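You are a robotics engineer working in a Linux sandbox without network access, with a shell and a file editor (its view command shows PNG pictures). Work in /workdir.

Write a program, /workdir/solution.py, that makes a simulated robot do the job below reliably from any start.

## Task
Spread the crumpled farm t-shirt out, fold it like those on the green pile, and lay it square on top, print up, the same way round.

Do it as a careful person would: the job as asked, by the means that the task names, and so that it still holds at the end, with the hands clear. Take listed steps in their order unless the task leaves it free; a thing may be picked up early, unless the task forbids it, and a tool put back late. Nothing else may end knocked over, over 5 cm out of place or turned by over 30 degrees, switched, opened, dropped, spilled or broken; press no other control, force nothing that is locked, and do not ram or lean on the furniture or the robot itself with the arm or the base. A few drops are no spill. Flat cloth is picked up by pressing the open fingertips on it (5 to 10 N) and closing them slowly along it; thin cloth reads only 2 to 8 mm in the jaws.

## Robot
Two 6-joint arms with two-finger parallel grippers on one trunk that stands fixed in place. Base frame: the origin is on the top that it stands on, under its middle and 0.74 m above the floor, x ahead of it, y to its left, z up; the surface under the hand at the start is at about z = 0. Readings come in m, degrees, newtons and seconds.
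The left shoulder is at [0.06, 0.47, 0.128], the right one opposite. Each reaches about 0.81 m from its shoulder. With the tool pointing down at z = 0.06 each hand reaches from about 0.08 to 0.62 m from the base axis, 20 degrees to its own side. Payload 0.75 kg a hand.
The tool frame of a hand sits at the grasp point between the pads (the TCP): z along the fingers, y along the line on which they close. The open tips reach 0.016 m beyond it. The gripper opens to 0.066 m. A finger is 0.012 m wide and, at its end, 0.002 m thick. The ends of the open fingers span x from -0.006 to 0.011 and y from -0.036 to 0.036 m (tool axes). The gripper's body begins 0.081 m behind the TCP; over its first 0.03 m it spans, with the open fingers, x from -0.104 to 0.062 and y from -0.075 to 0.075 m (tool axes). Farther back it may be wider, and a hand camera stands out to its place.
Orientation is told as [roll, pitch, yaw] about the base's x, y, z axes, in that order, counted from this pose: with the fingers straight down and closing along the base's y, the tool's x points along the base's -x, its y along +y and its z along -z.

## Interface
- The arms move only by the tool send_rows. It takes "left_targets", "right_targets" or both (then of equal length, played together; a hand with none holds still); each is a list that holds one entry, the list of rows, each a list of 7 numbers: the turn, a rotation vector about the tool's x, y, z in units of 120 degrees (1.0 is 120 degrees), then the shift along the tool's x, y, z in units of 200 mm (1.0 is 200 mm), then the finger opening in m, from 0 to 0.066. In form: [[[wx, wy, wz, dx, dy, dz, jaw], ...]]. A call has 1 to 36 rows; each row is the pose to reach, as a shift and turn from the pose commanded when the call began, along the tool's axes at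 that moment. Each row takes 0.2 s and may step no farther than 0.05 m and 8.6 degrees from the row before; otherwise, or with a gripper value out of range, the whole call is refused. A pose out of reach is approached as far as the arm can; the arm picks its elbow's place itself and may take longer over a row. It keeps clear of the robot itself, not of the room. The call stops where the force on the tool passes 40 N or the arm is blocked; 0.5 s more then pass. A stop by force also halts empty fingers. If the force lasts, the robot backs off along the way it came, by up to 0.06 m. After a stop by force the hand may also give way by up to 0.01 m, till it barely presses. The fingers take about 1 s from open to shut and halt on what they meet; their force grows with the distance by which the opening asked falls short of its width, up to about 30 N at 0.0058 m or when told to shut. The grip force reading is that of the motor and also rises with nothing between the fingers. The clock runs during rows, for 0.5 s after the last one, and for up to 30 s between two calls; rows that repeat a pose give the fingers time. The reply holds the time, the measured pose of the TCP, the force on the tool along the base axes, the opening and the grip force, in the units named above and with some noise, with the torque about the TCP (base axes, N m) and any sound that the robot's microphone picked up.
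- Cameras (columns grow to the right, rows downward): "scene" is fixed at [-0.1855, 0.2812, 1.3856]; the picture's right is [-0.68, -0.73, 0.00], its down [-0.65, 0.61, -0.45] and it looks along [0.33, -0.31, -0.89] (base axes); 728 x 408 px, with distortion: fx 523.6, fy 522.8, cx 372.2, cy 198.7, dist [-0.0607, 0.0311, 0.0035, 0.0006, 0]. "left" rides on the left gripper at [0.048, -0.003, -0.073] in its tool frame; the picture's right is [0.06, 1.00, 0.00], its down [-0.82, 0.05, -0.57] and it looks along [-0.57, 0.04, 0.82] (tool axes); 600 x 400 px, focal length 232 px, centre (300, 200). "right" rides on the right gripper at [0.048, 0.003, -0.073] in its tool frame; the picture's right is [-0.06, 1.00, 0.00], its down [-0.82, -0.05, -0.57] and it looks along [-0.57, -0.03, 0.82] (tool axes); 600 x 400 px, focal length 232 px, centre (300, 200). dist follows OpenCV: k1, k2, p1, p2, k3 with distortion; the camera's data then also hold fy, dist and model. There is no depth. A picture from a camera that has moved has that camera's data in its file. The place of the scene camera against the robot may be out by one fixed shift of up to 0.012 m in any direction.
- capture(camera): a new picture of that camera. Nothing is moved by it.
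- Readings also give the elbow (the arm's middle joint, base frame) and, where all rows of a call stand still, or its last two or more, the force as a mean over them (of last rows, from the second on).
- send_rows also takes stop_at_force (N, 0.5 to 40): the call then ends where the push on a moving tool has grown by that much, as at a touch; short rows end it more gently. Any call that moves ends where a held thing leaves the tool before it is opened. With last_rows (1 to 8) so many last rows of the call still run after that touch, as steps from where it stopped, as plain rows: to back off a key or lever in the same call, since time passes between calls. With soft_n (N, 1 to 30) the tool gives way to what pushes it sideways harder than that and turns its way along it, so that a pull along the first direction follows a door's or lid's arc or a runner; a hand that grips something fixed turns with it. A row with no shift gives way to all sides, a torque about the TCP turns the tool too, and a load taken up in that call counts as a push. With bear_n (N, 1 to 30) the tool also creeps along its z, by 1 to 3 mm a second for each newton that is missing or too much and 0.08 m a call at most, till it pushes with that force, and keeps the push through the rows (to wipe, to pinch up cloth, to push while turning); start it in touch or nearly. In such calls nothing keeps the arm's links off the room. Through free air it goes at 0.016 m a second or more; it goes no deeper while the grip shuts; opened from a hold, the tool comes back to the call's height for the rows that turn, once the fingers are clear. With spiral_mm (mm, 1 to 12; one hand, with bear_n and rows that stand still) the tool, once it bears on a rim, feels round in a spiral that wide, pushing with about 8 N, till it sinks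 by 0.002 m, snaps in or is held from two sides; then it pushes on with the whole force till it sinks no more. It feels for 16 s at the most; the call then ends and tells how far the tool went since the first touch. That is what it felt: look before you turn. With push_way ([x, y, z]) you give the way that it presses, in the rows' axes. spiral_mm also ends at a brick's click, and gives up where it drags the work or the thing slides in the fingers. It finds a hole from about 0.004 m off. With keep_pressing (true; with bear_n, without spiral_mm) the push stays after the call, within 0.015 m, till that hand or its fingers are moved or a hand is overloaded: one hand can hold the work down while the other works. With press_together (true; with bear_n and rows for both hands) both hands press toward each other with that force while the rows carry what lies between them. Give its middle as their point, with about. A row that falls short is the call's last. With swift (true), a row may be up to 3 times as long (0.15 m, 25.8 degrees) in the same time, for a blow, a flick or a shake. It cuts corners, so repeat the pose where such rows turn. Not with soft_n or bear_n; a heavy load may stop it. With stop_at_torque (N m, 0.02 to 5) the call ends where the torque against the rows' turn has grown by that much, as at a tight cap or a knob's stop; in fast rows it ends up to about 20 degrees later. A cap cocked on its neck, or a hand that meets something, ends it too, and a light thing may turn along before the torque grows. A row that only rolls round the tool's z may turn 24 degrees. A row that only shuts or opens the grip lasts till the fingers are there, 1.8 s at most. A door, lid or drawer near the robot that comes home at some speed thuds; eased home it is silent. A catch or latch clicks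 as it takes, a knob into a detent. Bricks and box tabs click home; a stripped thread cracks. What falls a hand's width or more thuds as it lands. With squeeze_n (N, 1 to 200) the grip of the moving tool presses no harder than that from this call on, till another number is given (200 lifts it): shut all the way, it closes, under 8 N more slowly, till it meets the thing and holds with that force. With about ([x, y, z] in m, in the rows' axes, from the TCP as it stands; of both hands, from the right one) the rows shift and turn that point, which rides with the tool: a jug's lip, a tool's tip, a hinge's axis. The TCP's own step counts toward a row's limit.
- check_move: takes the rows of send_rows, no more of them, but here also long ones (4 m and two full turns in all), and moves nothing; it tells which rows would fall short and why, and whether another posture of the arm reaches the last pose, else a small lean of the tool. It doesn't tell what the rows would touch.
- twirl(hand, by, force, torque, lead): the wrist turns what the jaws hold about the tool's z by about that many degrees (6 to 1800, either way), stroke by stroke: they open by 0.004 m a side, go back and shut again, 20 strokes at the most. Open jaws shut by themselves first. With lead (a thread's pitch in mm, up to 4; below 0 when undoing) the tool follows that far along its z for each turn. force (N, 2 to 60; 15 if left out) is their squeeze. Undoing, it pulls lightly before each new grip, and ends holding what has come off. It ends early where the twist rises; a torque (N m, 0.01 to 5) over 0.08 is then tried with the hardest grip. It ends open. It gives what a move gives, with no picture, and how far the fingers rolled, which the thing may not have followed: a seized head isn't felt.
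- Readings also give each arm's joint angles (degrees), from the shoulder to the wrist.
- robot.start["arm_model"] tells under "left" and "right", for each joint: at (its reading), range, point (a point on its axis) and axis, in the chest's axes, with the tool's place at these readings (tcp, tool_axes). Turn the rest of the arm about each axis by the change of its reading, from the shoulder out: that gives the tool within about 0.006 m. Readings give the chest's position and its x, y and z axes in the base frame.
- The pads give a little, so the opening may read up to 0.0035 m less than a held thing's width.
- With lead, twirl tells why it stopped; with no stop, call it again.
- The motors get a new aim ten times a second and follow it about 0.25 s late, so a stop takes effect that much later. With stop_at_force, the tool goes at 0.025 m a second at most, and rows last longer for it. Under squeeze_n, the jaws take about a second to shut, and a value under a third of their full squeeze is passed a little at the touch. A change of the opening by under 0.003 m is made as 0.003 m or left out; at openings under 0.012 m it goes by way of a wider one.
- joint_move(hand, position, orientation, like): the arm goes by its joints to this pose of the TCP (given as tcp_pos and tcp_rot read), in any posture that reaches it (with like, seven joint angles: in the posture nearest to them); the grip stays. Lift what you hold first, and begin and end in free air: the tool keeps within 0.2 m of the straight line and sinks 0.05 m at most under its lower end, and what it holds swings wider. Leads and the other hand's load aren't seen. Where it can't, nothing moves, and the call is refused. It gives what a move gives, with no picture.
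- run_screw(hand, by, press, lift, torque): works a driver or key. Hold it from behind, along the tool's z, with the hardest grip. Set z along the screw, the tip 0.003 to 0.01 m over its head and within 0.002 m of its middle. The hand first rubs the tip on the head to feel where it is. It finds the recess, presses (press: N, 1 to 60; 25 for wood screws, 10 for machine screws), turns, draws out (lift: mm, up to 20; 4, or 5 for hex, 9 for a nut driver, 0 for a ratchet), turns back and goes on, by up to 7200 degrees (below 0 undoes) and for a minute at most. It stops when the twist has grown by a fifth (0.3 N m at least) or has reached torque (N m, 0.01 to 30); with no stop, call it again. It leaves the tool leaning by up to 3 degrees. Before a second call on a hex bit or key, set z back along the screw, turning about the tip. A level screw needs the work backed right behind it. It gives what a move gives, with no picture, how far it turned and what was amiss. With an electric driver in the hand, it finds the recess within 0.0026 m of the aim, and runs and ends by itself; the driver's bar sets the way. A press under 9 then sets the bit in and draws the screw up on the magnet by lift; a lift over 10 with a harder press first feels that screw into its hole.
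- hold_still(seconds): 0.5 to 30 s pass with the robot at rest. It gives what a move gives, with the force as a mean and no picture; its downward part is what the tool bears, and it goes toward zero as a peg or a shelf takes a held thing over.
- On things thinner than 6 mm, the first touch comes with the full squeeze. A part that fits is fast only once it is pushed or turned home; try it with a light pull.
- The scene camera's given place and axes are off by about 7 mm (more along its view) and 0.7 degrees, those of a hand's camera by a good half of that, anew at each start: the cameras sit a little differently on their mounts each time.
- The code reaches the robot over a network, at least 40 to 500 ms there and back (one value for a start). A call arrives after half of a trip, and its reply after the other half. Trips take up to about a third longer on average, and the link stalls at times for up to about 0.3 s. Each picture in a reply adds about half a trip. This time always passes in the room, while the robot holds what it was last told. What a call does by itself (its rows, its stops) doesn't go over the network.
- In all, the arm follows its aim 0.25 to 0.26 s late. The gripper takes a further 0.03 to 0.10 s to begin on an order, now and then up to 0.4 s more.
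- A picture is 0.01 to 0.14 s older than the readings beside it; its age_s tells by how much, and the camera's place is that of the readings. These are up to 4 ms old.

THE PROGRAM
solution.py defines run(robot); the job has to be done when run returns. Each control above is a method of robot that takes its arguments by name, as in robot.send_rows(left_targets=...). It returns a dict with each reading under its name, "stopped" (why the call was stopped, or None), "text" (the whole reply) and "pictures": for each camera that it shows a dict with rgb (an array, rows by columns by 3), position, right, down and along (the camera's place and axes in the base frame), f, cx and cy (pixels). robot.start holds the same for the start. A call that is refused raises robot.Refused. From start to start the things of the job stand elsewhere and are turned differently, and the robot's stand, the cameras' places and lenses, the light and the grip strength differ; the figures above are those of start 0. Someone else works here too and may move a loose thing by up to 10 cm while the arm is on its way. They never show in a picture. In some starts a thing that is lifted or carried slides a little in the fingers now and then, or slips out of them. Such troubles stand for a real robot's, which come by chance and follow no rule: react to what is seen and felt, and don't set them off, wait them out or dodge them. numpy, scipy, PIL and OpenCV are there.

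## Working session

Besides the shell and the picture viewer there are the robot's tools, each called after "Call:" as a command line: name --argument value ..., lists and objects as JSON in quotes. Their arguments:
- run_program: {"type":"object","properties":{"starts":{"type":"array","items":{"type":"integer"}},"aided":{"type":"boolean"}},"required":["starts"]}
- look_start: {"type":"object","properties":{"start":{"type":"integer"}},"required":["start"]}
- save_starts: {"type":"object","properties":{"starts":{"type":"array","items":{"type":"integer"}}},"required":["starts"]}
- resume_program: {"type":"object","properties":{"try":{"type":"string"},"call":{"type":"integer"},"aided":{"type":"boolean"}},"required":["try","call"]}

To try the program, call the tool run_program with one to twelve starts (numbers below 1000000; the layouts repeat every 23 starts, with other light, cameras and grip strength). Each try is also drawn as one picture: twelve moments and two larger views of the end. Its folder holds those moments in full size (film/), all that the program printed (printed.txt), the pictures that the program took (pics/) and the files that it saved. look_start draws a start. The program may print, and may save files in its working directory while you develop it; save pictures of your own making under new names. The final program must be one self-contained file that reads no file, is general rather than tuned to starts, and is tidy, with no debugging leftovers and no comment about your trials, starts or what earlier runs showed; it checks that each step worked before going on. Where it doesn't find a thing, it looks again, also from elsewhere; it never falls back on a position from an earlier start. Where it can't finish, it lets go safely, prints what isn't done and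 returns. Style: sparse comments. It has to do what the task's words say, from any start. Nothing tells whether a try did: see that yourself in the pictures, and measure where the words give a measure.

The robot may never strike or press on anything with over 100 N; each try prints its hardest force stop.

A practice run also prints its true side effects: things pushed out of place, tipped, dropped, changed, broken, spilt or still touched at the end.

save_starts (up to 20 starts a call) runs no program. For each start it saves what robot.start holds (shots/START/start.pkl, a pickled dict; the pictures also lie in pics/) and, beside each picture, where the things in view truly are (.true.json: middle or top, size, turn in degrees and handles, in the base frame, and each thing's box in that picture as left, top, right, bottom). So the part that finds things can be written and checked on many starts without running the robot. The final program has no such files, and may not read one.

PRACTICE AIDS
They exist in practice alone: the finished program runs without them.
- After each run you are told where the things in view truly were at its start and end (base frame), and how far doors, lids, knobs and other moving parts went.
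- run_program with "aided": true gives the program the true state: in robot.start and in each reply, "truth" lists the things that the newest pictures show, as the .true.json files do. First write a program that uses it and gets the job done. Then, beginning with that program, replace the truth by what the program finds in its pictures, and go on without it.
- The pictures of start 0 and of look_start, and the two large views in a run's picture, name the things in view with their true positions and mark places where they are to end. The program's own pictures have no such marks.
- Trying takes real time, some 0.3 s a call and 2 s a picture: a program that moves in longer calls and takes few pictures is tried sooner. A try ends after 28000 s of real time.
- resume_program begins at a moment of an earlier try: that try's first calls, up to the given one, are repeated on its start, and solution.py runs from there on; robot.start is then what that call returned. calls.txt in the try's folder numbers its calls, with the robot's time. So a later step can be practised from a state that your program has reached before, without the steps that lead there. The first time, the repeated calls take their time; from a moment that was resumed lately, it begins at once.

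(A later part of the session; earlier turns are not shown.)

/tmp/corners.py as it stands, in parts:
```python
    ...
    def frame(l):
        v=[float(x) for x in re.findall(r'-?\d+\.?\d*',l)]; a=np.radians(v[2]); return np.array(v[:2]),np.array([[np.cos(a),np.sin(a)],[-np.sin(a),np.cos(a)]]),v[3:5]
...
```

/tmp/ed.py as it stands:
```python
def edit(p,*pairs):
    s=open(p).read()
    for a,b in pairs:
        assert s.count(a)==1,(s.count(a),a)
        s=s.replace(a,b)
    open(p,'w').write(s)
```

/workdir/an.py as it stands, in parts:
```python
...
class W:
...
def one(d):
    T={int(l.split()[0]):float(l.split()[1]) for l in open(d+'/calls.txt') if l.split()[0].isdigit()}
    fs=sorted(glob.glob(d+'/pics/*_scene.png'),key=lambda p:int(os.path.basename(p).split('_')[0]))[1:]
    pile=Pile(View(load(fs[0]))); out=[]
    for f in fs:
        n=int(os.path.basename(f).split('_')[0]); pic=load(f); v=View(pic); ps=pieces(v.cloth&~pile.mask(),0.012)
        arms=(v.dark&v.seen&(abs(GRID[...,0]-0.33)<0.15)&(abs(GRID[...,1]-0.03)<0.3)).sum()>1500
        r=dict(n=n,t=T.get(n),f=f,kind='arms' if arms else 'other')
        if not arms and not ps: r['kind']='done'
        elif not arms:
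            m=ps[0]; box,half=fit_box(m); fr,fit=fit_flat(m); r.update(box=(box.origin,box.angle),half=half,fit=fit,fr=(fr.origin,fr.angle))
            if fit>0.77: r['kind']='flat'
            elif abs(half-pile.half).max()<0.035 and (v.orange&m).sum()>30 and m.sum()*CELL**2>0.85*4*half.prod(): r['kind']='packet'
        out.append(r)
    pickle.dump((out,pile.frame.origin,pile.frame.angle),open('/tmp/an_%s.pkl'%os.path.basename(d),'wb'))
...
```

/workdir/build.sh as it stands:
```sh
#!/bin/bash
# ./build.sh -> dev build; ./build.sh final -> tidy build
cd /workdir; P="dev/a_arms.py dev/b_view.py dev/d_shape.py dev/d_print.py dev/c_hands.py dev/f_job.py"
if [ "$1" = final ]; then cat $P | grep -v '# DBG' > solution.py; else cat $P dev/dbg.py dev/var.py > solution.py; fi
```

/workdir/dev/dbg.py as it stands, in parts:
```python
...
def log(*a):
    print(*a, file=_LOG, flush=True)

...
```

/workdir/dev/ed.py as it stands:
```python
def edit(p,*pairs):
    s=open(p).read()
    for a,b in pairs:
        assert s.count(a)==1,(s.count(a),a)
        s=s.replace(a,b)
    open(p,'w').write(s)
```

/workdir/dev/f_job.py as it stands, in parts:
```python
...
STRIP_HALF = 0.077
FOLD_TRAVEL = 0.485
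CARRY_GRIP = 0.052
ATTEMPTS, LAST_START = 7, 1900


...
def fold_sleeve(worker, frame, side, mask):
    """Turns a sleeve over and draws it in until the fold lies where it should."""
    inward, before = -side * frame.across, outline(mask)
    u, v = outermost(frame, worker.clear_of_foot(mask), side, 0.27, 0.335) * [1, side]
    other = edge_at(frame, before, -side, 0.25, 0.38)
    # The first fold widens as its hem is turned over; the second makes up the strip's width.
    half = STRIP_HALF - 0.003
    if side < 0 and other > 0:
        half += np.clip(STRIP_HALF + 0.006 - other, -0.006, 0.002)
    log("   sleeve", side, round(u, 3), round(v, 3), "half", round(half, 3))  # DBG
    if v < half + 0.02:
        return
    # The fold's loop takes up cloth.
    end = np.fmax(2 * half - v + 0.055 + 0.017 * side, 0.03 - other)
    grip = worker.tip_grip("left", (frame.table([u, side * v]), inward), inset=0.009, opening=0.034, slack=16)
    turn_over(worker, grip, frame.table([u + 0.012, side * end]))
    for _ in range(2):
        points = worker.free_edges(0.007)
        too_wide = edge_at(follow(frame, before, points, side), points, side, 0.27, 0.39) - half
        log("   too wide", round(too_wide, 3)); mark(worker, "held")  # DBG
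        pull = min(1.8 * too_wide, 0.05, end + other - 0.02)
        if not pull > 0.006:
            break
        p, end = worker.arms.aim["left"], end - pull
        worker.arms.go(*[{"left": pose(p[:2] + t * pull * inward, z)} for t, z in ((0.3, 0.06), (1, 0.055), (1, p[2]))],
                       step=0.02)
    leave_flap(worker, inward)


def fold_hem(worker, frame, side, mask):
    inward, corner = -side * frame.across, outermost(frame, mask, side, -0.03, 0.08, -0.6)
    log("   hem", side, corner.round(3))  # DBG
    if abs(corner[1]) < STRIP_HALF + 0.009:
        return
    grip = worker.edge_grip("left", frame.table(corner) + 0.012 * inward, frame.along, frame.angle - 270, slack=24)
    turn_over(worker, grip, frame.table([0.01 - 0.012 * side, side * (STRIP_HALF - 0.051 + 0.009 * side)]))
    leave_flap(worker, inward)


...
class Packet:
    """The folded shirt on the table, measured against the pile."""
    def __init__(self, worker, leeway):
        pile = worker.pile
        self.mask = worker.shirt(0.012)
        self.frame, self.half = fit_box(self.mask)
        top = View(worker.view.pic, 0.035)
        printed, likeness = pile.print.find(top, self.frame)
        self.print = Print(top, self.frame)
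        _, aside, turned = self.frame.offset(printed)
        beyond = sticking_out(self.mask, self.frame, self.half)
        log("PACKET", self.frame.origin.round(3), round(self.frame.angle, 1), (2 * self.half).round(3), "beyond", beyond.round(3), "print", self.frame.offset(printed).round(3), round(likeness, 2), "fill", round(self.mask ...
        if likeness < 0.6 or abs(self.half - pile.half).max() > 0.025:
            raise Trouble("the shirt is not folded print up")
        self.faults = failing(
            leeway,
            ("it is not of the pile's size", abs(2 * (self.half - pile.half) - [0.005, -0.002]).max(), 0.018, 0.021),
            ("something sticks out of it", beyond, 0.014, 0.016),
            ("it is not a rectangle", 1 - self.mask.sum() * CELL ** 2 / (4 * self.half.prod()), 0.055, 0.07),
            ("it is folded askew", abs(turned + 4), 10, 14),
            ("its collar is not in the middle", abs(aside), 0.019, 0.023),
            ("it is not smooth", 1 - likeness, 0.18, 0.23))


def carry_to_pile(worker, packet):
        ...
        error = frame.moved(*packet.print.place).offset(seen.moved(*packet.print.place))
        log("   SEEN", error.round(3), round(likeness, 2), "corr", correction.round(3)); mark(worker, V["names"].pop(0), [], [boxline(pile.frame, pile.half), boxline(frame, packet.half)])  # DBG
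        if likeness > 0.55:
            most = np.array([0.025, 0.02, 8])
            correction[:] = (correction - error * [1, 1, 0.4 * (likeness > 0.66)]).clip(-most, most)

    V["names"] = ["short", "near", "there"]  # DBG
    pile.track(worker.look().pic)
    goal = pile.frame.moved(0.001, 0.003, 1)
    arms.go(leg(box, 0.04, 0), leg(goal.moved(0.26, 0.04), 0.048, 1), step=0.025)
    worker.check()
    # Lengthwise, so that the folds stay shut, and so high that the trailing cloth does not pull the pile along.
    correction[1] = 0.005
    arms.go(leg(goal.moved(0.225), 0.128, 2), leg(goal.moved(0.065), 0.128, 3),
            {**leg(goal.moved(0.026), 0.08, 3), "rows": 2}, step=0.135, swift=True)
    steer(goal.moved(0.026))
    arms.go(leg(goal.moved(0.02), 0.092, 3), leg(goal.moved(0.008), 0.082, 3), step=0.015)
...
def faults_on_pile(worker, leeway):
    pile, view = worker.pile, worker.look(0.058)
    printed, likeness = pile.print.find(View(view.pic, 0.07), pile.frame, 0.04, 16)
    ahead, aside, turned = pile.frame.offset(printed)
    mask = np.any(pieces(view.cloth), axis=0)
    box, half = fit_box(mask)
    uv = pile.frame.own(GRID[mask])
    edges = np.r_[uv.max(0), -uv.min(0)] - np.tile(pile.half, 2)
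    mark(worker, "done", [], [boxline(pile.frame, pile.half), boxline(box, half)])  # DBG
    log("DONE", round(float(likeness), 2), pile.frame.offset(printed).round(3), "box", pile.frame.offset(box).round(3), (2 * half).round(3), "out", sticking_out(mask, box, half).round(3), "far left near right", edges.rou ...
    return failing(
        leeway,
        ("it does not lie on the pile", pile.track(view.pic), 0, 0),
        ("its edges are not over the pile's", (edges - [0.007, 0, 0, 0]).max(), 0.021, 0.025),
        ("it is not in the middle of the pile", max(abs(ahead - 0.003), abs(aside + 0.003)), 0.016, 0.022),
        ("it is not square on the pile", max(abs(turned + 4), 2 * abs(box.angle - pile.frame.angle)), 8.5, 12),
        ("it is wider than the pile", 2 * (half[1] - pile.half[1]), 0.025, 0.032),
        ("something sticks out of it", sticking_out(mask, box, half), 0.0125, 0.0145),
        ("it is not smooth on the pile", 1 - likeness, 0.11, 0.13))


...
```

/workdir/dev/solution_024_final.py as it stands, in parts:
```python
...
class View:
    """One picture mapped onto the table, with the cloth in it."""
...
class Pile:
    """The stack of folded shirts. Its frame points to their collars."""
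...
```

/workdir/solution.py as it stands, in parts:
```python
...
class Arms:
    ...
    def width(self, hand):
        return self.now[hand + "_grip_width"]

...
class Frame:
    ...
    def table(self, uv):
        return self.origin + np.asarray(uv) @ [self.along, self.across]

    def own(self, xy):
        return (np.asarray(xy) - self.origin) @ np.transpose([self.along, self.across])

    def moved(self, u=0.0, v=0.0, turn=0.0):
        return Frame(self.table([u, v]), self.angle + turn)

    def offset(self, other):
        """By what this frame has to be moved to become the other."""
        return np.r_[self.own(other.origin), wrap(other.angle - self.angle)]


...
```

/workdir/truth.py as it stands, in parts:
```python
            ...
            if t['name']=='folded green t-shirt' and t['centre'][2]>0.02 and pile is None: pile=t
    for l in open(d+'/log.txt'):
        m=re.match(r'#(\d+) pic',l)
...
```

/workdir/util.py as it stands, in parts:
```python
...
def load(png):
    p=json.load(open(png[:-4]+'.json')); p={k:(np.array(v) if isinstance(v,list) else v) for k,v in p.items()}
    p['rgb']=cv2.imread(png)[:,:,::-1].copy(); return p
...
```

View /tmp/m.jpg

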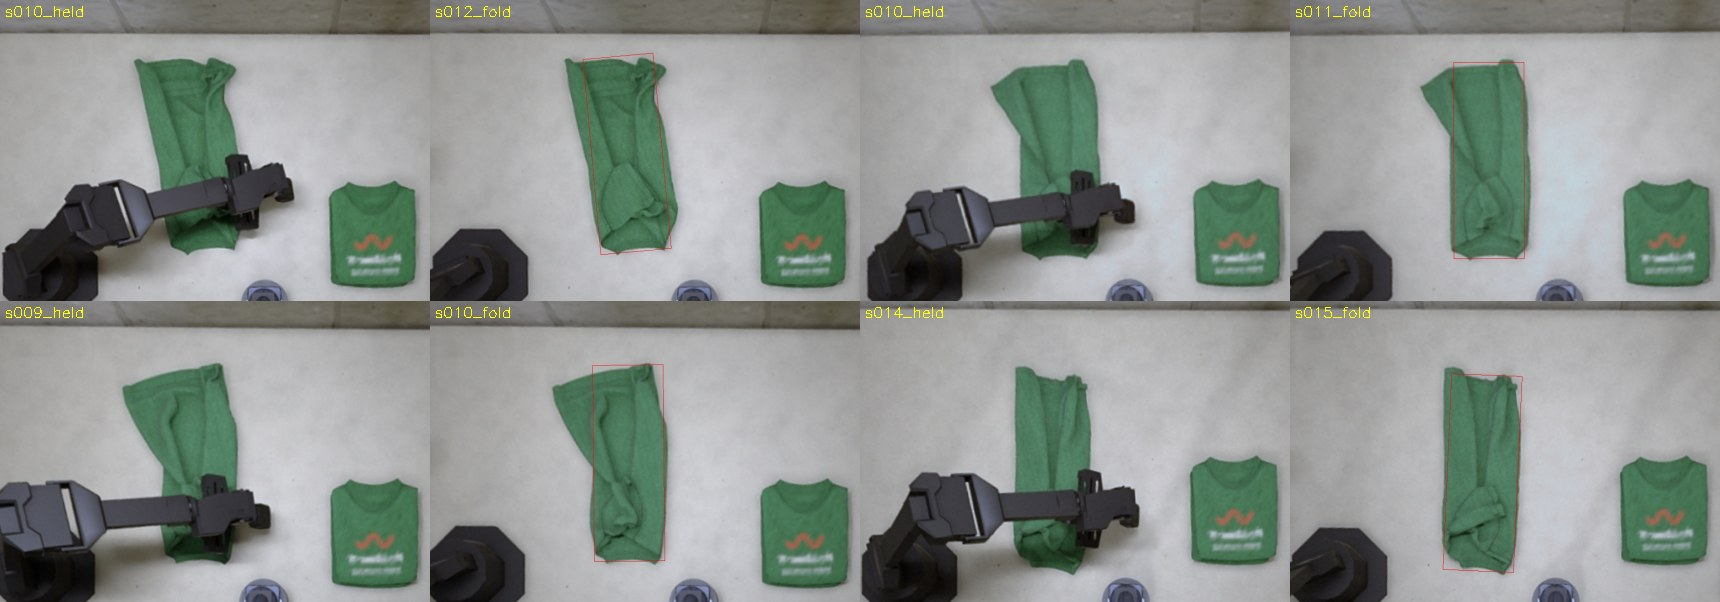

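```bash
cd /workdir; cp dev/f_job.py dev/old/f_job_025.py; python - <<'E'
import sys; sys.path.insert(0,'dev')
from ed import edit
edit('dev/f_job.py',
 ('''    # The first fold widens as its hem is turned over; the second makes up the strip's width.
    half = STRIP_HALF - 0.003
    if side < 0 and other > 0:
        half += np.clip(STRIP_HALF + 0.006 - other, -0.006, 0.002)
''','''    # A fold widens once it is let go; the second one makes up the strip's width.
    half = STRIP_HALF - 0.008
    if side < 0 and other > 0:
        half += np.clip(STRIP_HALF + 0.004 - other, -0.004, 0.003)
'''),
 ("2 * half - v + 0.055 + 0.017 * side","2 * half - v + 0.062 + 0.018 * side"),
 ("side * (STRIP_HALF - 0.051 + 0.009 * side)","side * (STRIP_HALF - 0.052 + 0.008 * side)"),
 ("CARRY_GRIP = 0.052\n","CARRY_GRIP = 0.052\nCOLLAR = np.array([0.085, 0.013])  # in the frame that the print gives\n"),
 ("        _, aside, turned = self.frame.offset(printed)\n","        turned, collar = self.frame.offset(printed)[2], self.frame.own(printed.table(COLLAR))[1]\n"),
 ('("its collar is not in the middle", abs(aside), 0.019, 0.023)','("its collar is not in the middle", abs(collar), 0.021, 0.025)'),
 ("goal = pile.frame.moved(0.001, 0.003, 1)","goal = pile.frame.moved(0.001, 0.002, 0)"),
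 ('(edges - [0.007, 0, 0, 0]).max(), 0.021, 0.025)','(edges - [0.005, 0, 0, 0]).max(), 0.022, 0.026)'),
 ('''        ("it is not in the middle of the pile", max(abs(ahead - 0.003), abs(aside + 0.003)), 0.016, 0.022),
        ("it is not square on the pile", max(abs(turned + 4), 2 * abs(box.angle - pile.frame.angle)), 8.5, 12),
''','''        ("its print is not over the pile's", max(abs(ahead - 0.003), 0.8 * abs(aside + 0.005)), 0.016, 0.021),
        ("its collar is not over the pile's", abs(pile.frame.own(printed.table(COLLAR))[1]), 0.018, 0.023),
        ("it is not square on the pile", max(abs(turned + 4), 1.7 * abs(box.angle - pile.frame.angle)), 8.5, 11),
'''),
)
E
./build.sh final; awk 'length>120' solution.py; python /tmp/t11.py 2>&1 | tail -8; cat /tmp/t11.py | head -50; sed -n '/^def fold_sleeve/,/^def tuck_in/p' solution.py
```

```text
unused local _roomiest other
unused local let_go spots
unused local let_go away
unused local give_up cramped
unused local lay t
unused local steps_from_folded found
unused local spread step
unused local leave_on_pile away
# dry run of the FINAL build through run(), replaying a recorded try's scene pictures
import sys,os; sys.path.insert(0,'/workdir/dev')
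from fake import *
import util,time,ast,builtins
for d,st in (('023_start3',3),('023_start10',10),('021_start4',4)):
    pics=[util.load(p) for r,p in util.scenes('/workdir/runs/'+d)]
    f=Fake(st,pics); t=time.time(); S.ATTEMPTS=2
    S.run(f); print(d,'cpu',round(time.time()-t),'robot',f.r['clock'],'pics left',len(f.pics))
src=open('/workdir/solution.py').read(); T=ast.parse(src)
import re,collections
names=collections.Counter(re.findall(r'[A-Za-z_]\w*',src))
for n in ast.walk(T):
    if isinstance(n,(ast.FunctionDef,ast.ClassDef)) and names[n.name]<2: print('unused',n.name)
for n in T.body:
    if isinstance(n,ast.Assign):
        for x in ast.walk(n.targets[0]):
            if isinstance(x,ast.Name) and names[x.id]<2: print('unused',x.id)
import symtable
def walk(t):
    for s in t.get_symbols():
        if s.is_global() and s.is_referenced() and not hasattr(S,s.get_name()) and not hasattr(builtins,s.get_name()): print('undefined',s.get_name())
        if t.get_type()=='function' and s.is_local() and s.is_assigned() and not s.is_referenced() and s.get_name()!='_' and not any(s.get_name() in [y.get_name() for y in c.get_symbols()] for c in t.get_children()): print('unused local',t.get_name(),s.get_name())
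    for c in t.get_children(): walk(c)
walk(symtable.symtable(src,'s','exec'))
def fold_sleeve(worker, frame, side, mask):
    """Turns a sleeve over and draws it in until the fold lies where it should."""
    inward, before = -side * frame.across, outline(mask)
    u, v = outermost(frame, worker.clear_of_foot(mask), side, 0.27, 0.335) * [1, side]
    other = edge_at(frame, before, -side, 0.25, 0.38)
    # A fold widens once it is let go; the second one makes up the strip's width.
    half = STRIP_HALF - 0.008
    if side < 0 and other > 0:
        half += np.clip(STRIP_HALF + 0.004 - other, -0.004, 0.003)
    if v < half + 0.02:
        return
    # The fold's loop takes up cloth.
    end = np.fmax(2 * half - v + 0.062 + 0.018 * side, 0.03 - other)
    grip = worker.tip_grip("left", (frame.table([u, side * v]), inward), inset=0.009, opening=0.034, slack=16)
    turn_over(worker, grip, frame.table([u + 0.012, side * end]))
    for _ in range(2):
        points = worker.free_edges(0.007)
        too_wide = edge_at(follow(frame, before, points, side), points, side, 0.27, 0.39) - half
        pull = min(1.8 * too_wide, 0.05, end + other - 0.02)
        if not pull > 0.006:
            break
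        p, end = worker.arms.aim["left"], end - pull
        worker.arms.go(*[{"left": pose(p[:2] + t * pull * inward, z)} for t, z in ((0.3, 0.06), (1, 0.055), (1, p[2]))],
                       step=0.02)
    leave_flap(worker, inward)


def fold_hem(worker, frame, side, mask):
    inward, corner = -side * frame.across, outermost(frame, mask, side, -0.03, 0.08, -0.6)
    if abs(corner[1]) < STRIP_HALF + 0.009:
        return
    grip = worker.edge_grip("left", frame.table(corner) + 0.012 * inward, frame.along, frame.angle - 270, slack=24)
    turn_over(worker, grip, frame.table([0.01 - 0.012 * side, side * (STRIP_HALF - 0.052 + 0.008 * side)]))
    leave_flap(worker, inward)


def tuck_in(worker, frame, side, uv, edge):
```

```bash
cd /workdir; cat > /tmp/chk.py <<'E'
import sys,glob,os,re; sys.path.insert(0,'/workdir')
from an import *
for d in sorted(glob.glob('/workdir/runs/025_start*')):
    fs=sorted(glob.glob(d+'/pics/*_scene.png'),key=lambda p:int(os.path.basename(p).split('_')[0]))
    pile=Pile(View(load(fs[1]))); last=None
    for l in open(d+'/log.txt'):
        m=re.match(r'#(\d+) pic scene',l)
        if m: last=int(m[1])
        if l.startswith('PACKET'): pk=last
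    pf=[f for f in fs if int(os.path.basename(f).split('_')[0])==pk]
    try: pfa=Packet(W(load(pf[0]),pile),0).faults
    except Exception as e: pfa=repr(e)
    print(d[-4:],pfa,faults_on_pile(W(load(fs[-1]),pile),0))
E
OMP_NUM_THREADS=1 python /tmp/chk.py
```

```text
1000 IndexError('list index out of range') ["its edges are not over the pile's", "its collar is not over the pile's", 'it is not square on the pile', 'something sticks out of it']
1001 IndexError('list index out of range') ["its edges are not over the pile's", "its print is not over the pile's", "its collar is not over the pile's", 'something sticks out of it', 'it is not smooth on the pile']
1002 IndexError('list index out of range') []
1003 IndexError('list index out of range') []
1004 IndexError('list index out of range') []
1005 IndexError('list index out of range') []
1006 IndexError('list index out of range') ["its edges are not over the pile's", 'it is not square on the pile', 'it is wider than the pile', 'something sticks out of it']
1007 IndexError('list index out of range') ["its edges are not over the pile's", 'it is not square on the pile']
1008 IndexError('list index out of range') ["its edges are not over the pile's", 'something sticks out of it']
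1009 IndexError('list index out of range') []
1010 IndexError('list index out of range') []
1011 IndexError('list index out of range') ["its collar is not over the pile's"]
```

```bash
cd /workdir; python /tmp/t11.py 2>&1 | grep -v 'unused local'; sed -i 's/pfa=Packet(W(load(pf\[0\]),pile),0).faults/pfa=Packet(W(load(fs[-5]),pile),0).faults/' /tmp/chk.py; OMP_NUM_THREADS=1 python /tmp/chk.py | cut -c1-110; cp solution.py dev/solution_026_final.py; grep -c DBG solution.py
```

```text
t 182.6 rows 5 tight (0.001, 'left', 2, [0.54, 0.16, 0.05, -65.2, 17.35, 51.42, 0.0])
Starting over: the sides are not folded in
Not done: the shirt is not in view
023_start3 cpu 17 robot 330.8 pics left 0
t 157.4 rows 6 tight (0.002, 'left', 5, [0.45, 0.18, 0.04, -54.83, -31.74, 23.96, 0.0])
Starting over: the sides are not folded in
Not done: the shirt is not in view
023_start10 cpu 10 robot 240.6 pics left 0
t 161.6 rows 6 tight (0.004, 'left', 5, [0.35, -0.15, 0.04, -61.74, 28.01, -0.69, 0.0])
t 179.6 rows 6 tight (0.003, 'left', 5, [0.62, 0.15, 0.04, -65.11, 28.01, 29.29, 0.0])
t 181.0 rows 3 tight (0.005, 'left', 0, [0.62, 0.15, 0.04, -65.11, 26.42, 36.42, 0.0])
Starting over: the sides are not folded in
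t 427.6 rows 6 tight (0.005, 'left', 5, [0.27, -0.14, 0.04, -72.75, 16.17, 3.7, 0.0])
t 444.6 rows 6 tight (0.005, 'left', 5, [0.52, 0.13, 0.04, -65.16, -3.92, 8.48, 0.0])
Not done: the sides are not folded in
021_start4 cpu 16 robot 486.8 pics left 4
unused run
1000 ["it is not of the pile's size", 'something sticks out of it', 'it is folded askew', 'its collar is not i
1001 [] ["its edges are not over the pile's", "its print is not over the pile's", "its collar is not over the 
1002 [] []
1003 [] []
1004 ["it is not of the pile's size"] []
1005 [] []
1006 [] ["its edges are not over the pile's", 'it is not square on the pile', 'it is wider than the pile', 'so
1007 [] ["its edges are not over the pile's", 'it is not square on the pile']
1008 [] ["its edges are not over the pile's", 'something sticks out of it']
1009 [] []
1010 [] []
1011 [] ["its collar is not over the pile's"]
0
```

Call:
run_program --starts '[1012,1013,1014,1015,1016,1017,1018,1019,1020,1021,1022,1023]' --aided false

```text
start 1012: the program ran to its end; ended at 2129 s after 1020 calls; force stops 0; side effects: none; picture: runs/026_start1012/film.png
truly, at the start (base frame, m): green farm t-shirt middle [0.224, 0.186, 0.036], its own corners (two of the hem, then the upper outer ends) [[0.203, 0.164, 0.002], [0.225, 0.214, 0.002], [0.215, 0.273, 0.001], [0.266, 0.142, 0.001]], the middle of its top edge [0.216, 0.228, 0.056], 17% lying open; castings tin middle [0.552, -0.46, 0.37], turned -82.0 degrees; castings tin middle [0.544, -0.388, 0.37], turned -83.0 degrees; castings tin middle [0.551, -0.316, 0.37], turned -94.0 degrees; castings tin middle [0.545, -0.244, 0.37], turned -99.0 degrees; folded green t-shirt middle [0.153, -0.233, 0.031], turned -89.0 degrees; folded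 green t-shirt middle [0.151, -0.23, 0.01], turned -91.0 degrees
truly, at the end (base frame, m): green farm t-shirt middle [0.135, -0.232, 0.058], its own corners (two of the hem, then the upper outer ends) [[0.198, -0.189, 0.058], [0.211, -0.257, 0.047], [0.155, -0.189, 0.079], [0.173, -0.276, 0.064]], the middle of its top edge [0.26, -0.227, 0.043], 26% lying open; castings tin middle [0.552, -0.46, 0.37], turned -82.0 degrees; castings tin middle [0.544, -0.388, 0.37], turned -83.0 degrees; folded green t-shirt middle [0.153, -0.233, 0.031], turned -89.0 degrees; castings tin middle [0.551, -0.316, 0.37], turned -94.0 degrees; folded green t-shirt middle [0.151, -0.229, 0.01], turned -92.0 degrees; castings tin middle [0.545, -0.244, 0.37], turned -99.0 degrees
Starting over: it is not smooth on the pile
Starting over: its edges are not over the pile's; something sticks out of it
Starting over: something sticks out of it
The shirt lies folded on the pile.

start 1013: the program ran to its end; ended at 2746 s after 1219 calls; force stops 1, the hardest at 40 N; side effects: none; picture: runs/026_start1013/film.png
truly, at the start (base frame, m): green farm t-shirt middle [0.152, 0.222, 0.036], its own corners (two of the hem, then the upper outer ends) [[0.139, 0.194, 0.002], [0.144, 0.249, 0.002], [0.115, 0.302, 0.001], [0.206, 0.195, 0.001]], the middle of its top edge [0.131, 0.26, 0.056], 17% lying open; castings tin middle [0.552, -0.46, 0.37], turned -82.0 degrees; castings tin middle [0.544, -0.388, 0.37], turned -83.0 degrees; castings tin middle [0.551, -0.316, 0.37], turned -94.0 degrees; castings tin middle [0.545, -0.244, 0.37], turned -99.0 degrees; worm tea bottle middle [0.548, 0.14, 0.395], turned -90.0 degrees; castings tin middle [0.551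, -0.172, 0.37], turned -91.0 degrees; folded green t-shirt middle [0.153, -0.233, 0.031], turned -89.0 degrees; worm tea bottle middle [0.549, 0.08, 0.395], turned -99.0 degrees; folded green t-shirt middle [0.151, -0.23, 0.01], turned -91.0 degrees; worm tea bottle middle [0.546, -0.1, 0.395], turned -82.0 degrees
truly, at the end (base frame, m): green farm t-shirt middle [0.131, -0.251, 0.056], its own corners (two of the hem, then the upper outer ends) [[0.228, -0.213, 0.056], [0.209, -0.317, 0.048], [0.159, -0.194, 0.07], [0.131, -0.276, 0.046]], the middle of its top edge [0.255, -0.244, 0.043], 26% lying open; castings tin middle [0.552, -0.46, 0.37], turned -82.0 degrees; castings tin middle [0.544, -0.388, 0.37], turned -83.0 degrees; folded green t-shirt middle [0.151, -0.232, 0.031], turned -89.0 degrees; folded green t-shirt middle [0.15, -0.229, 0.01], turned -92.0 degrees; castings tin middle [0.551, -0.316, 0.37], turned -94.0 degrees; castings tin middle [0.545, -0.244, 0.37], turned -99.0 degrees; castings tin middle [0.551, -0.172, 0.37], turned -91.0 degrees
Starting over: it is not of the pile's size
Starting over: it is not smooth on the pile
Starting over: the right hand fell short
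Starting over: its collar is not in the middle
The shirt lies folded on the pile.

start 1014: the program ran to its end; ended at 2388 s after 1242 calls; force stops 0; side effects: none; picture: runs/026_start1014/film.png
truly, at the start (base frame, m): green farm t-shirt middle [0.21, 0.228, 0.036], its own corners (two of the hem, then the upper outer ends) [[0.186, 0.21, 0.002], [0.216, 0.257, 0.002], [0.215, 0.317, 0.001], [0.245, 0.179, 0.001]], the middle of its top edge [0.209, 0.272, 0.056], 17% lying open; castings tin middle [0.602, -0.46, 0.37], turned -82.0 degrees; castings tin middle [0.594, -0.388, 0.37], turned -83.0 degrees; castings tin middle [0.601, -0.316, 0.37], turned -94.0 degrees; castings tin middle [0.595, -0.244, 0.37], turned -99.0 degrees; folded green t-shirt middle [0.203, -0.233, 0.031], turned -89.0 degrees; folded green t-shirt middle [0.201, -0.23, 0.01], turned -91.0 degrees; castings tin middle [0.601, -0.172, 0.37], turned -91.0 degrees
truly, at the end (base frame, m): green farm t-shirt middle [0.178, -0.233, 0.056], its own corners (two of the hem, then the upper outer ends) [[0.24, -0.194, 0.05], [0.244, -0.288, 0.053], [0.208, -0.208, 0.063], [0.184, -0.232, 0.046]], the middle of its top edge [0.312, -0.219, 0.043], 29% lying open; folded green t-shirt middle [0.201, -0.233, 0.031], turned -89.0 degrees; folded green t-shirt middle [0.201, -0.23, 0.01], turned -91.0 degrees; castings tin middle [0.594, -0.388, 0.37], turned -83.0 degrees; castings tin middle [0.602, -0.46, 0.37], turned -82.0 degrees; castings tin middle [0.601, -0.316, 0.37], turned -94.0 degrees; castings tin middle [0.595, -0.244, 0.37], turned -99.0 degrees; castings tin middle [0.601, -0.172, 0.37], turned -91.0 degrees
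Starting over: it is not square on the pile; it is not smooth on the pile
Starting over: it is not of the pile's size
Starting over: it is not of the pile's size
Starting over: its edges are not over the pile's; it is not square on the pile
Starting over: it is not of the pile's size; it is folded askew
The shirt lies folded on the pile.

start 1015: the program ran to its end; ended at 2238 s after 966 calls; force stops 1, the hardest at 45 N; side effects: none; picture: runs/026_start1015/film.png
truly, at the start (base frame, m): green farm t-shirt middle [0.229, 0.204, 0.036], its own corners (two of the hem, then the upper outer ends) [[0.208, 0.182, 0.002], [0.231, 0.232, 0.002], [0.22, 0.291, 0.001], [0.271, 0.16, 0.001]], the middle of its top edge [0.221, 0.246, 0.056], 17% lying open; worm tea bottle middle [0.548, 0.14, 0.395], turned -90.0 degrees; castings tin middle [0.545, -0.244, 0.37], turned -99.0 degrees; worm tea bottle middle [0.549, 0.08, 0.395], turned -99.0 degrees; castings tin middle [0.551, -0.172, 0.37], turned -91.0 degrees; worm tea bottle middle [0.547, 0.02, 0.395], turned -95.0 degrees; folded green t-shirt middle [0.153, -0.233, 0.031], turned -89.0 degrees; folded green t-shirt middle [0.151, -0.23, 0.01], turned -91.0 degrees
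truly, at the end (base frame, m): green farm t-shirt middle [0.135, -0.236, 0.054], its own corners (two of the hem, then the upper outer ends) [[0.178, -0.221, 0.046], [0.194, -0.283, 0.053], [0.207, -0.197, 0.048], [0.144, -0.218, 0.049]], the middle of its top edge [0.266, -0.24, 0.044], 30% lying open; folded green t-shirt middle [0.153, -0.233, 0.031], turned -89.0 degrees; folded green t-shirt middle [0.151, -0.23, 0.01], turned -91.0 degrees; castings tin middle [0.545, -0.244, 0.37], turned -99.0 degrees; castings tin middle [0.551, -0.172, 0.37], turned -91.0 degrees
Starting over: its edges are not over the pile's; it is wider than the pile; something sticks out of it
Starting over: something sticks out of it
Starting over: it is not of the pile's size
The shirt lies folded on the pile.

start 1016: the program ran to its end; ended at 276 s after 142 calls; force stops 0; side effects: none; picture: runs/026_start1016/film.png
truly, at the start (base frame, m): green farm t-shirt middle [0.274, 0.243, 0.036], its own corners (two of the hem, then the upper outer ends) [[0.255, 0.22, 0.002], [0.273, 0.272, 0.002], [0.257, 0.33, 0.001], [0.32, 0.204, 0.001]], the middle of its top edge [0.262, 0.285, 0.056], 18% lying open; castings tin middle [0.602, -0.46, 0.37], turned -82.0 degrees; castings tin middle [0.594, -0.388, 0.37], turned -83.0 degrees; castings tin middle [0.601, -0.316, 0.37], turned -94.0 degrees; castings tin middle [0.595, -0.244, 0.37], turned -99.0 degrees; folded green t-shirt middle [0.203, -0.233, 0.031], turned -89.0 degrees; folded green t-shirt middle [0.201, -0.23, 0.01], turned -91.0 degrees; castings tin middle [0.601, -0.172, 0.37], turned -91.0 degrees
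truly, at the end (base frame, m): green farm t-shirt middle [0.186, -0.229, 0.058], its own corners (two of the hem, then the upper outer ends) [[0.268, -0.222, 0.054], [0.256, -0.253, 0.053], [0.216, -0.187, 0.069], [0.192, -0.208, 0.057]], the middle of its top edge [0.307, -0.238, 0.045], 25% lying open; folded green t-shirt middle [0.202, -0.232, 0.031], turned -89.0 degrees; folded green t-shirt middle [0.201, -0.229, 0.01], turned -92.0 degrees; castings tin middle [0.594, -0.388, 0.37], turned -83.0 degrees; castings tin middle [0.602, -0.46, 0.37], turned -82.0 degrees; castings tin middle [0.601, -0.316, 0.37], turned -94.0 degrees; castings tin middle [0.595, -0.244, 0.37], turned -99.0 degrees; castings tin middle [0.601, -0.172, 0.37], turned -91.0 degrees
The shirt lies folded on the pile.

start 1017: the program ran to its end; ended at 2157 s after 1080 calls; force stops 0; side effects: none; picture: runs/026_start1017/film.png
truly, at the start (base frame, m): green farm t-shirt middle [0.151, 0.211, 0.036], its own corners (two of the hem, then the upper outer ends) [[0.136, 0.185, 0.002], [0.146, 0.239, 0.002], [0.122, 0.294, 0.001], [0.203, 0.179, 0.001]], the middle of its top edge [0.133, 0.25, 0.056], 17% lying open; castings tin middle [0.552, -0.46, 0.37], turned -82.0 degrees; castings tin middle [0.544, -0.388, 0.37], turned -83.0 degrees; castings tin middle [0.551, -0.316, 0.37], turned -94.0 degrees; worm tea bottle middle [0.548, 0.14, 0.395], turned -90.0 degrees; castings tin middle [0.545, -0.244, 0.37], turned -99.0 degrees; castings tin middle [0.551, -0.172, 0.37], turned -91.0 degrees; folded green t-shirt middle [0.153, -0.233, 0.031], turned -89.0 degrees; folded green t-shirt middle [0.151, -0.23, 0.01], turned -91.0 degrees
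truly, at the end (base frame, m): green farm t-shirt middle [0.134, -0.228, 0.056], its own corners (two of the hem, then the upper outer ends) [[0.192, -0.137, 0.048], [0.214, -0.281, 0.046], [0.103, -0.328, 0.04], [0.132, -0.238, 0.046]], the middle of its top edge [0.267, -0.225, 0.043], 29% lying open; castings tin middle [0.544, -0.388, 0.37], turned -83.0 degrees; castings tin middle [0.552, -0.46, 0.37], turned -82.0 degrees; folded green t-shirt middle [0.153, -0.233, 0.031], turned -89.0 degrees; folded green t-shirt middle [0.151, -0.23, 0.01], turned -91.0 degrees; castings tin middle [0.551, -0.316, 0.37], turned -94.0 degrees; castings tin middle [0.545, -0.244, 0.37], turned -99.0 degrees; castings tin middle [0.551, -0.172, 0.37], turned -91.0 degrees
Starting over: it is not smooth on the pile
Starting over: the shirt is not spread out
Starting over: something sticks out of it
Starting over: it is not of the pile's size
The shirt lies folded on the pile.

start 1018: the program ran to its end; ended at 2185 s after 993 calls; force stops 0; side effects: none; picture: runs/026_start1018/film.png
truly, at the start (base frame, m): green farm t-shirt middle [0.189, 0.205, 0.036], its own corners (two of the hem, then the upper outer ends) [[0.182, 0.176, 0.002], [0.177, 0.231, 0.002], [0.138, 0.277, 0.001], [0.248, 0.189, 0.001]], the middle of its top edge [0.161, 0.238, 0.056], 17% lying open; castings tin middle [0.552, -0.46, 0.37], turned -82.0 degrees; castings tin middle [0.544, -0.388, 0.37], turned -83.0 degrees; castings tin middle [0.551, -0.316, 0.37], turned -94.0 degrees; castings tin middle [0.545, -0.244, 0.37], turned -99.0 degrees; worm tea bottle middle [0.548, 0.14, 0.395], turned -90.0 degrees; worm tea bottle middle [0.549, 0.08,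 0.395], turned -99.0 degrees; castings tin middle [0.551, -0.172, 0.37], turned -91.0 degrees; folded green t-shirt middle [0.153, -0.233, 0.031], turned -89.0 degrees; folded green t-shirt middle [0.151, -0.23, 0.01], turned -91.0 degrees; worm tea bottle middle [0.547, 0.02, 0.395], turned -95.0 degrees; worm tea bottle middle [0.546, -0.1, 0.395], turned -82.0 degrees
truly, at the end (base frame, m): green farm t-shirt middle [0.131, -0.24, 0.057], its own corners (two of the hem, then the upper outer ends) [[0.221, -0.199, 0.054], [0.196, -0.317, 0.051], [0.172, -0.209, 0.077], [0.144, -0.23, 0.046]], the middle of its top edge [0.252, -0.258, 0.043], 27% lying open; castings tin middle [0.544, -0.388, 0.37], turned -83.0 degrees; castings tin middle [0.552, -0.46, 0.37], turned -82.0 degrees; folded green t-shirt middle [0.152, -0.233, 0.031], turned -89.0 degrees; folded green t-shirt middle [0.151, -0.229, 0.01], turned -92.0 degrees; castings tin middle [0.551, -0.316, 0.37], turned -94.0 degrees; castings tin middle [0.545, -0.244, 0.37], turned -99.0 degrees; castings tin middle [0.551, -0.172, 0.37], turned -91.0 degrees
Starting over: it is not smooth on the pile
Starting over: the shirt is not spread out
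Starting over: it is not of the pile's size; something sticks out of it; it is not a rectangle; its collar is not in the middle
The shirt lies folded on the pile.

start 1019: the program ran to its end; ended at 2319 s after 1150 calls; force stops 0; side effects: none; picture: runs/026_start1019/film.png
truly, at the start (base frame, m): green farm t-shirt middle [0.219, 0.185, 0.036], its own corners (two of the hem, then the upper outer ends) [[0.194, 0.168, 0.002], [0.227, 0.213, 0.002], [0.229, 0.273, 0.001], [0.251, 0.134, 0.001]], the middle of its top edge [0.22, 0.229, 0.056], 18% lying open; castings tin middle [0.552, -0.46, 0.37], turned -82.0 degrees; castings tin middle [0.544, -0.388, 0.37], turned -83.0 degrees; castings tin middle [0.551, -0.316, 0.37], turned -94.0 degrees; worm tea bottle middle [0.548, 0.14, 0.395], turned -90.0 degrees; castings tin middle [0.545, -0.244, 0.37], turned -99.0 degrees; worm tea bottle middle [0.549, 0.08, 0.395], turned -99.0 degrees; castings tin middle [0.551, -0.172, 0.37], turned -91.0 degrees; folded green t-shirt middle [0.153, -0.233, 0.031], turned -89.0 degrees; worm tea bottle middle [0.547, 0.02, 0.395], turned -95.0 degrees; folded green t-shirt middle [0.151, -0.23, 0.01], turned -91.0 degrees; worm tea bottle middle [0.546, -0.1, 0.395], turned -82.0 degrees
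truly, at the end (base frame, m): green farm t-shirt middle [0.127, -0.236, 0.054], its own corners (two of the hem, then the upper outer ends) [[0.196, -0.278, 0.05], [0.159, -0.329, 0.066], [0.155, -0.262, 0.049], [0.132, -0.2, 0.05]], the middle of its top edge [0.261, -0.221, 0.043], 31% lying open; castings tin middle [0.544, -0.388, 0.37], turned -83.0 degrees; castings tin middle [0.552, -0.46, 0.37], turned -82.0 degrees; folded green t-shirt middle [0.152, -0.233, 0.031], turned -89.0 degrees; castings tin middle [0.551, -0.316, 0.37], turned -94.0 degrees; folded green t-shirt middle [0.151, -0.23, 0.01], turned -91.0 degrees; castings tin middle [0.545, -0.244, 0.37], turned -99.0 degrees; castings tin middle [0.551, -0.172, 0.37], turned -91.0 degrees
Starting over: something sticks out of it
Starting over: its edges are not over the pile's; it is wider than the pile
Starting over: the shirt is not spread out
Starting over: something sticks out of it
Starting over: something sticks out of it; it is not smooth on the pile
Not done: its edges are not over the pile's; it is wider than the pile

start 1020: the program ran to its end; ended at 2603 s after 1124 calls; force stops 0; side effects: none; picture: runs/026_start1020/film.png
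truly, at the start (base frame, m): green farm t-shirt middle [0.15, 0.112, 0.036], its own corners (two of the hem, then the upper outer ends) [[0.125, 0.096, 0.002], [0.158, 0.14, 0.002], [0.161, 0.2, 0.001], [0.182, 0.061, 0.001]], the middle of its top edge [0.152, 0.156, 0.056], 17% lying open; folded green t-shirt middle [0.153, -0.233, 0.031], turned -89.0 degrees; folded green t-shirt middle [0.151, -0.23, 0.01], turned -91.0 degrees
truly, at the end (base frame, m): green farm t-shirt middle [0.128, -0.234, 0.056], its own corners (two of the hem, then the upper outer ends) [[0.209, -0.237, 0.045], [0.178, -0.332, 0.048], [0.166, -0.209, 0.068], [0.114, -0.248, 0.046]], the middle of its top edge [0.255, -0.22, 0.043], 29% lying open; folded green t-shirt middle [0.152, -0.231, 0.031], turned -89.0 degrees; folded green t-shirt middle [0.151, -0.228, 0.01], turned -92.0 degrees
Starting over: its collar is not in the middle
Starting over: the cloth is out of reach
Starting over: it is not of the pile's size; it is folded askew; it is not smooth
Starting over: it is not of the pile's size
Starting over: its collar is not in the middle
The shirt lies folded on the pile.

start 1021: the program ran to its end; ended at 307 s after 154 calls; force stops 0; side effects: none; picture: runs/026_start1021/film.png
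truly, at the start (base frame, m): green farm t-shirt middle [0.2, 0.182, 0.036], its own corners (two of the hem, then the upper outer ends) [[0.184, 0.157, 0.002], [0.196, 0.211, 0.002], [0.173, 0.266, 0.001], [0.251, 0.149, 0.001]], the middle of its top edge [0.183, 0.223, 0.056], 18% lying open; castings tin middle [0.552, -0.46, 0.37], turned -82.0 degrees; castings tin middle [0.544, -0.388, 0.37], turned -83.0 degrees; castings tin middle [0.551, -0.316, 0.37], turned -94.0 degrees; worm tea bottle middle [0.548, 0.14, 0.395], turned -90.0 degrees; castings tin middle [0.545, -0.244, 0.37], turned -99.0 degrees; castings tin middle [0.551, -0.172, 0.37], turned -91.0 degrees; folded green t-shirt middle [0.153, -0.233, 0.031], turned -89.0 degrees; folded green t-shirt middle [0.151, -0.23, 0.01], turned -91.0 degrees; worm tea bottle middle [0.55, -0.04, 0.395], turned -84.0 degrees; worm tea bottle middle [0.546, -0.1, 0.395], turned -82.0 degrees
truly, at the end (base frame, m): green farm t-shirt middle [0.138, -0.238, 0.056], its own corners (two of the hem, then the upper outer ends) [[0.215, -0.191, 0.06], [0.219, -0.278, 0.048], [0.201, -0.193, 0.068], [0.162, -0.287, 0.05]], the middle of its top edge [0.259, -0.221, 0.043], 27% lying open; castings tin middle [0.552, -0.46, 0.37], turned -82.0 degrees; castings tin middle [0.544, -0.388, 0.37], turned -83.0 degrees; folded green t-shirt middle [0.152, -0.232, 0.031], turned -89.0 degrees; castings tin middle [0.551, -0.316, 0.37], turned -94.0 degrees; folded green t-shirt middle [0.151, -0.229, 0.01], turned -92.0 degrees; castings tin middle [0.545, -0.244, 0.37], turned -99.0 degrees; castings tin middle [0.551, -0.172, 0.37], turned -91.0 degrees
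The shirt lies folded on the pile.

start 1022: the program ran to its end; ended at 348 s after 159 calls; force stops 0; side effects: none; picture: runs/026_start1022/film.png
truly, at the start (base frame, m): green farm t-shirt middle [0.157, 0.212, 0.036], its own corners (two of the hem, then the upper outer ends) [[0.151, 0.182, 0.002], [0.143, 0.237, 0.002], [0.102, 0.28, 0.001], [0.216, 0.199, 0.001]], the middle of its top edge [0.127, 0.243, 0.056], 17% lying open; castings tin middle [0.552, -0.46, 0.37], turned -82.0 degrees; castings tin middle [0.544, -0.388, 0.37], turned -83.0 degrees; castings tin middle [0.551, -0.316, 0.37], turned -94.0 degrees; castings tin middle [0.545, -0.244, 0.37], turned -99.0 degrees; worm tea bottle middle [0.548, 0.14, 0.395], turned -90.0 degrees; castings tin middle [0.551, -0.172, 0.37], turned -91.0 degrees; folded green t-shirt middle [0.153, -0.233, 0.031], turned -89.0 degrees; worm tea bottle middle [0.549, 0.08, 0.395], turned -99.0 degrees; folded green t-shirt middle [0.151, -0.23, 0.01], turned -91.0 degrees
truly, at the end (base frame, m): green farm t-shirt middle [0.132, -0.235, 0.056], its own corners (two of the hem, then the upper outer ends) [[0.194, -0.243, 0.051], [0.199, -0.261, 0.045], [0.167, -0.173, 0.06], [0.164, -0.254, 0.047]], the middle of its top edge [0.261, -0.243, 0.043], 29% lying open; castings tin middle [0.552, -0.46, 0.37], turned -82.0 degrees; castings tin middle [0.544, -0.388, 0.37], turned -83.0 degrees; folded green t-shirt middle [0.153, -0.233, 0.031], turned -89.0 degrees; castings tin middle [0.551, -0.316, 0.37], turned -94.0 degrees; folded green t-shirt middle [0.151, -0.23, 0.01], turned -91.0 degrees; castings tin middle [0.545, -0.244, 0.37], turned -99.0 degrees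; castings tin middle [0.551, -0.172, 0.37], turned -91.0 degrees
The shirt lies folded on the pile.

start 1023: the program ran to its end; ended at 1363 s after 640 calls; force stops 0; side effects: none; picture: runs/026_start1023/film.png
truly, at the start (base frame, m): green farm t-shirt middle [0.226, 0.226, 0.036], its own corners (two of the hem, then the upper outer ends) [[0.204, 0.206, 0.002], [0.229, 0.255, 0.002], [0.222, 0.314, 0.001], [0.266, 0.18, 0.001]], the middle of its top edge [0.221, 0.269, 0.056], 17% lying open; castings tin middle [0.552, -0.46, 0.37], turned -82.0 degrees; castings tin middle [0.544, -0.388, 0.37], turned -83.0 degrees; castings tin middle [0.551, -0.316, 0.37], turned -94.0 degrees; castings tin middle [0.545, -0.244, 0.37], turned -99.0 degrees; worm tea bottle middle [0.548, 0.14, 0.395], turned -90.0 degrees; castings tin middle [0.551, -0.172, 0.37], turned -91.0 degrees; worm tea bottle middle [0.549, 0.08, 0.395], turned -99.0 degrees; folded green t-shirt middle [0.153, -0.233, 0.031], turned -89.0 degrees; folded green t-shirt middle [0.151, -0.23, 0.01], turned -91.0 degrees; worm tea bottle middle [0.547, 0.02, 0.395], turned -95.0 degrees; worm tea bottle middle [0.546, -0.1, 0.395], turned -82.0 degrees
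truly, at the end (base frame, m): green farm t-shirt middle [0.132, -0.238, 0.059], its own corners (two of the hem, then the upper outer ends) [[0.2, -0.218, 0.068], [0.2, -0.301, 0.06], [0.163, -0.186, 0.074], [0.128, -0.212, 0.051]], the middle of its top edge [0.26, -0.249, 0.043], 28% lying open; castings tin middle [0.552, -0.46, 0.37], turned -82.0 degrees; castings tin middle [0.544, -0.388, 0.37], turned -83.0 degrees; folded green t-shirt middle [0.153, -0.233, 0.031], turned -89.0 degrees; castings tin middle [0.551, -0.316, 0.37], turned -94.0 degrees; folded green t-shirt middle [0.151, -0.23, 0.01], turned -91.0 degrees; castings tin middle [0.545, -0.244, 0.37], turned -99.0 degrees; castings tin middle [0.551, -0.172, 0.37], turned -91.0 degrees
Starting over: its collar is not in the middle
Starting over: it is not of the pile's size
The shirt lies folded on the pile.
```

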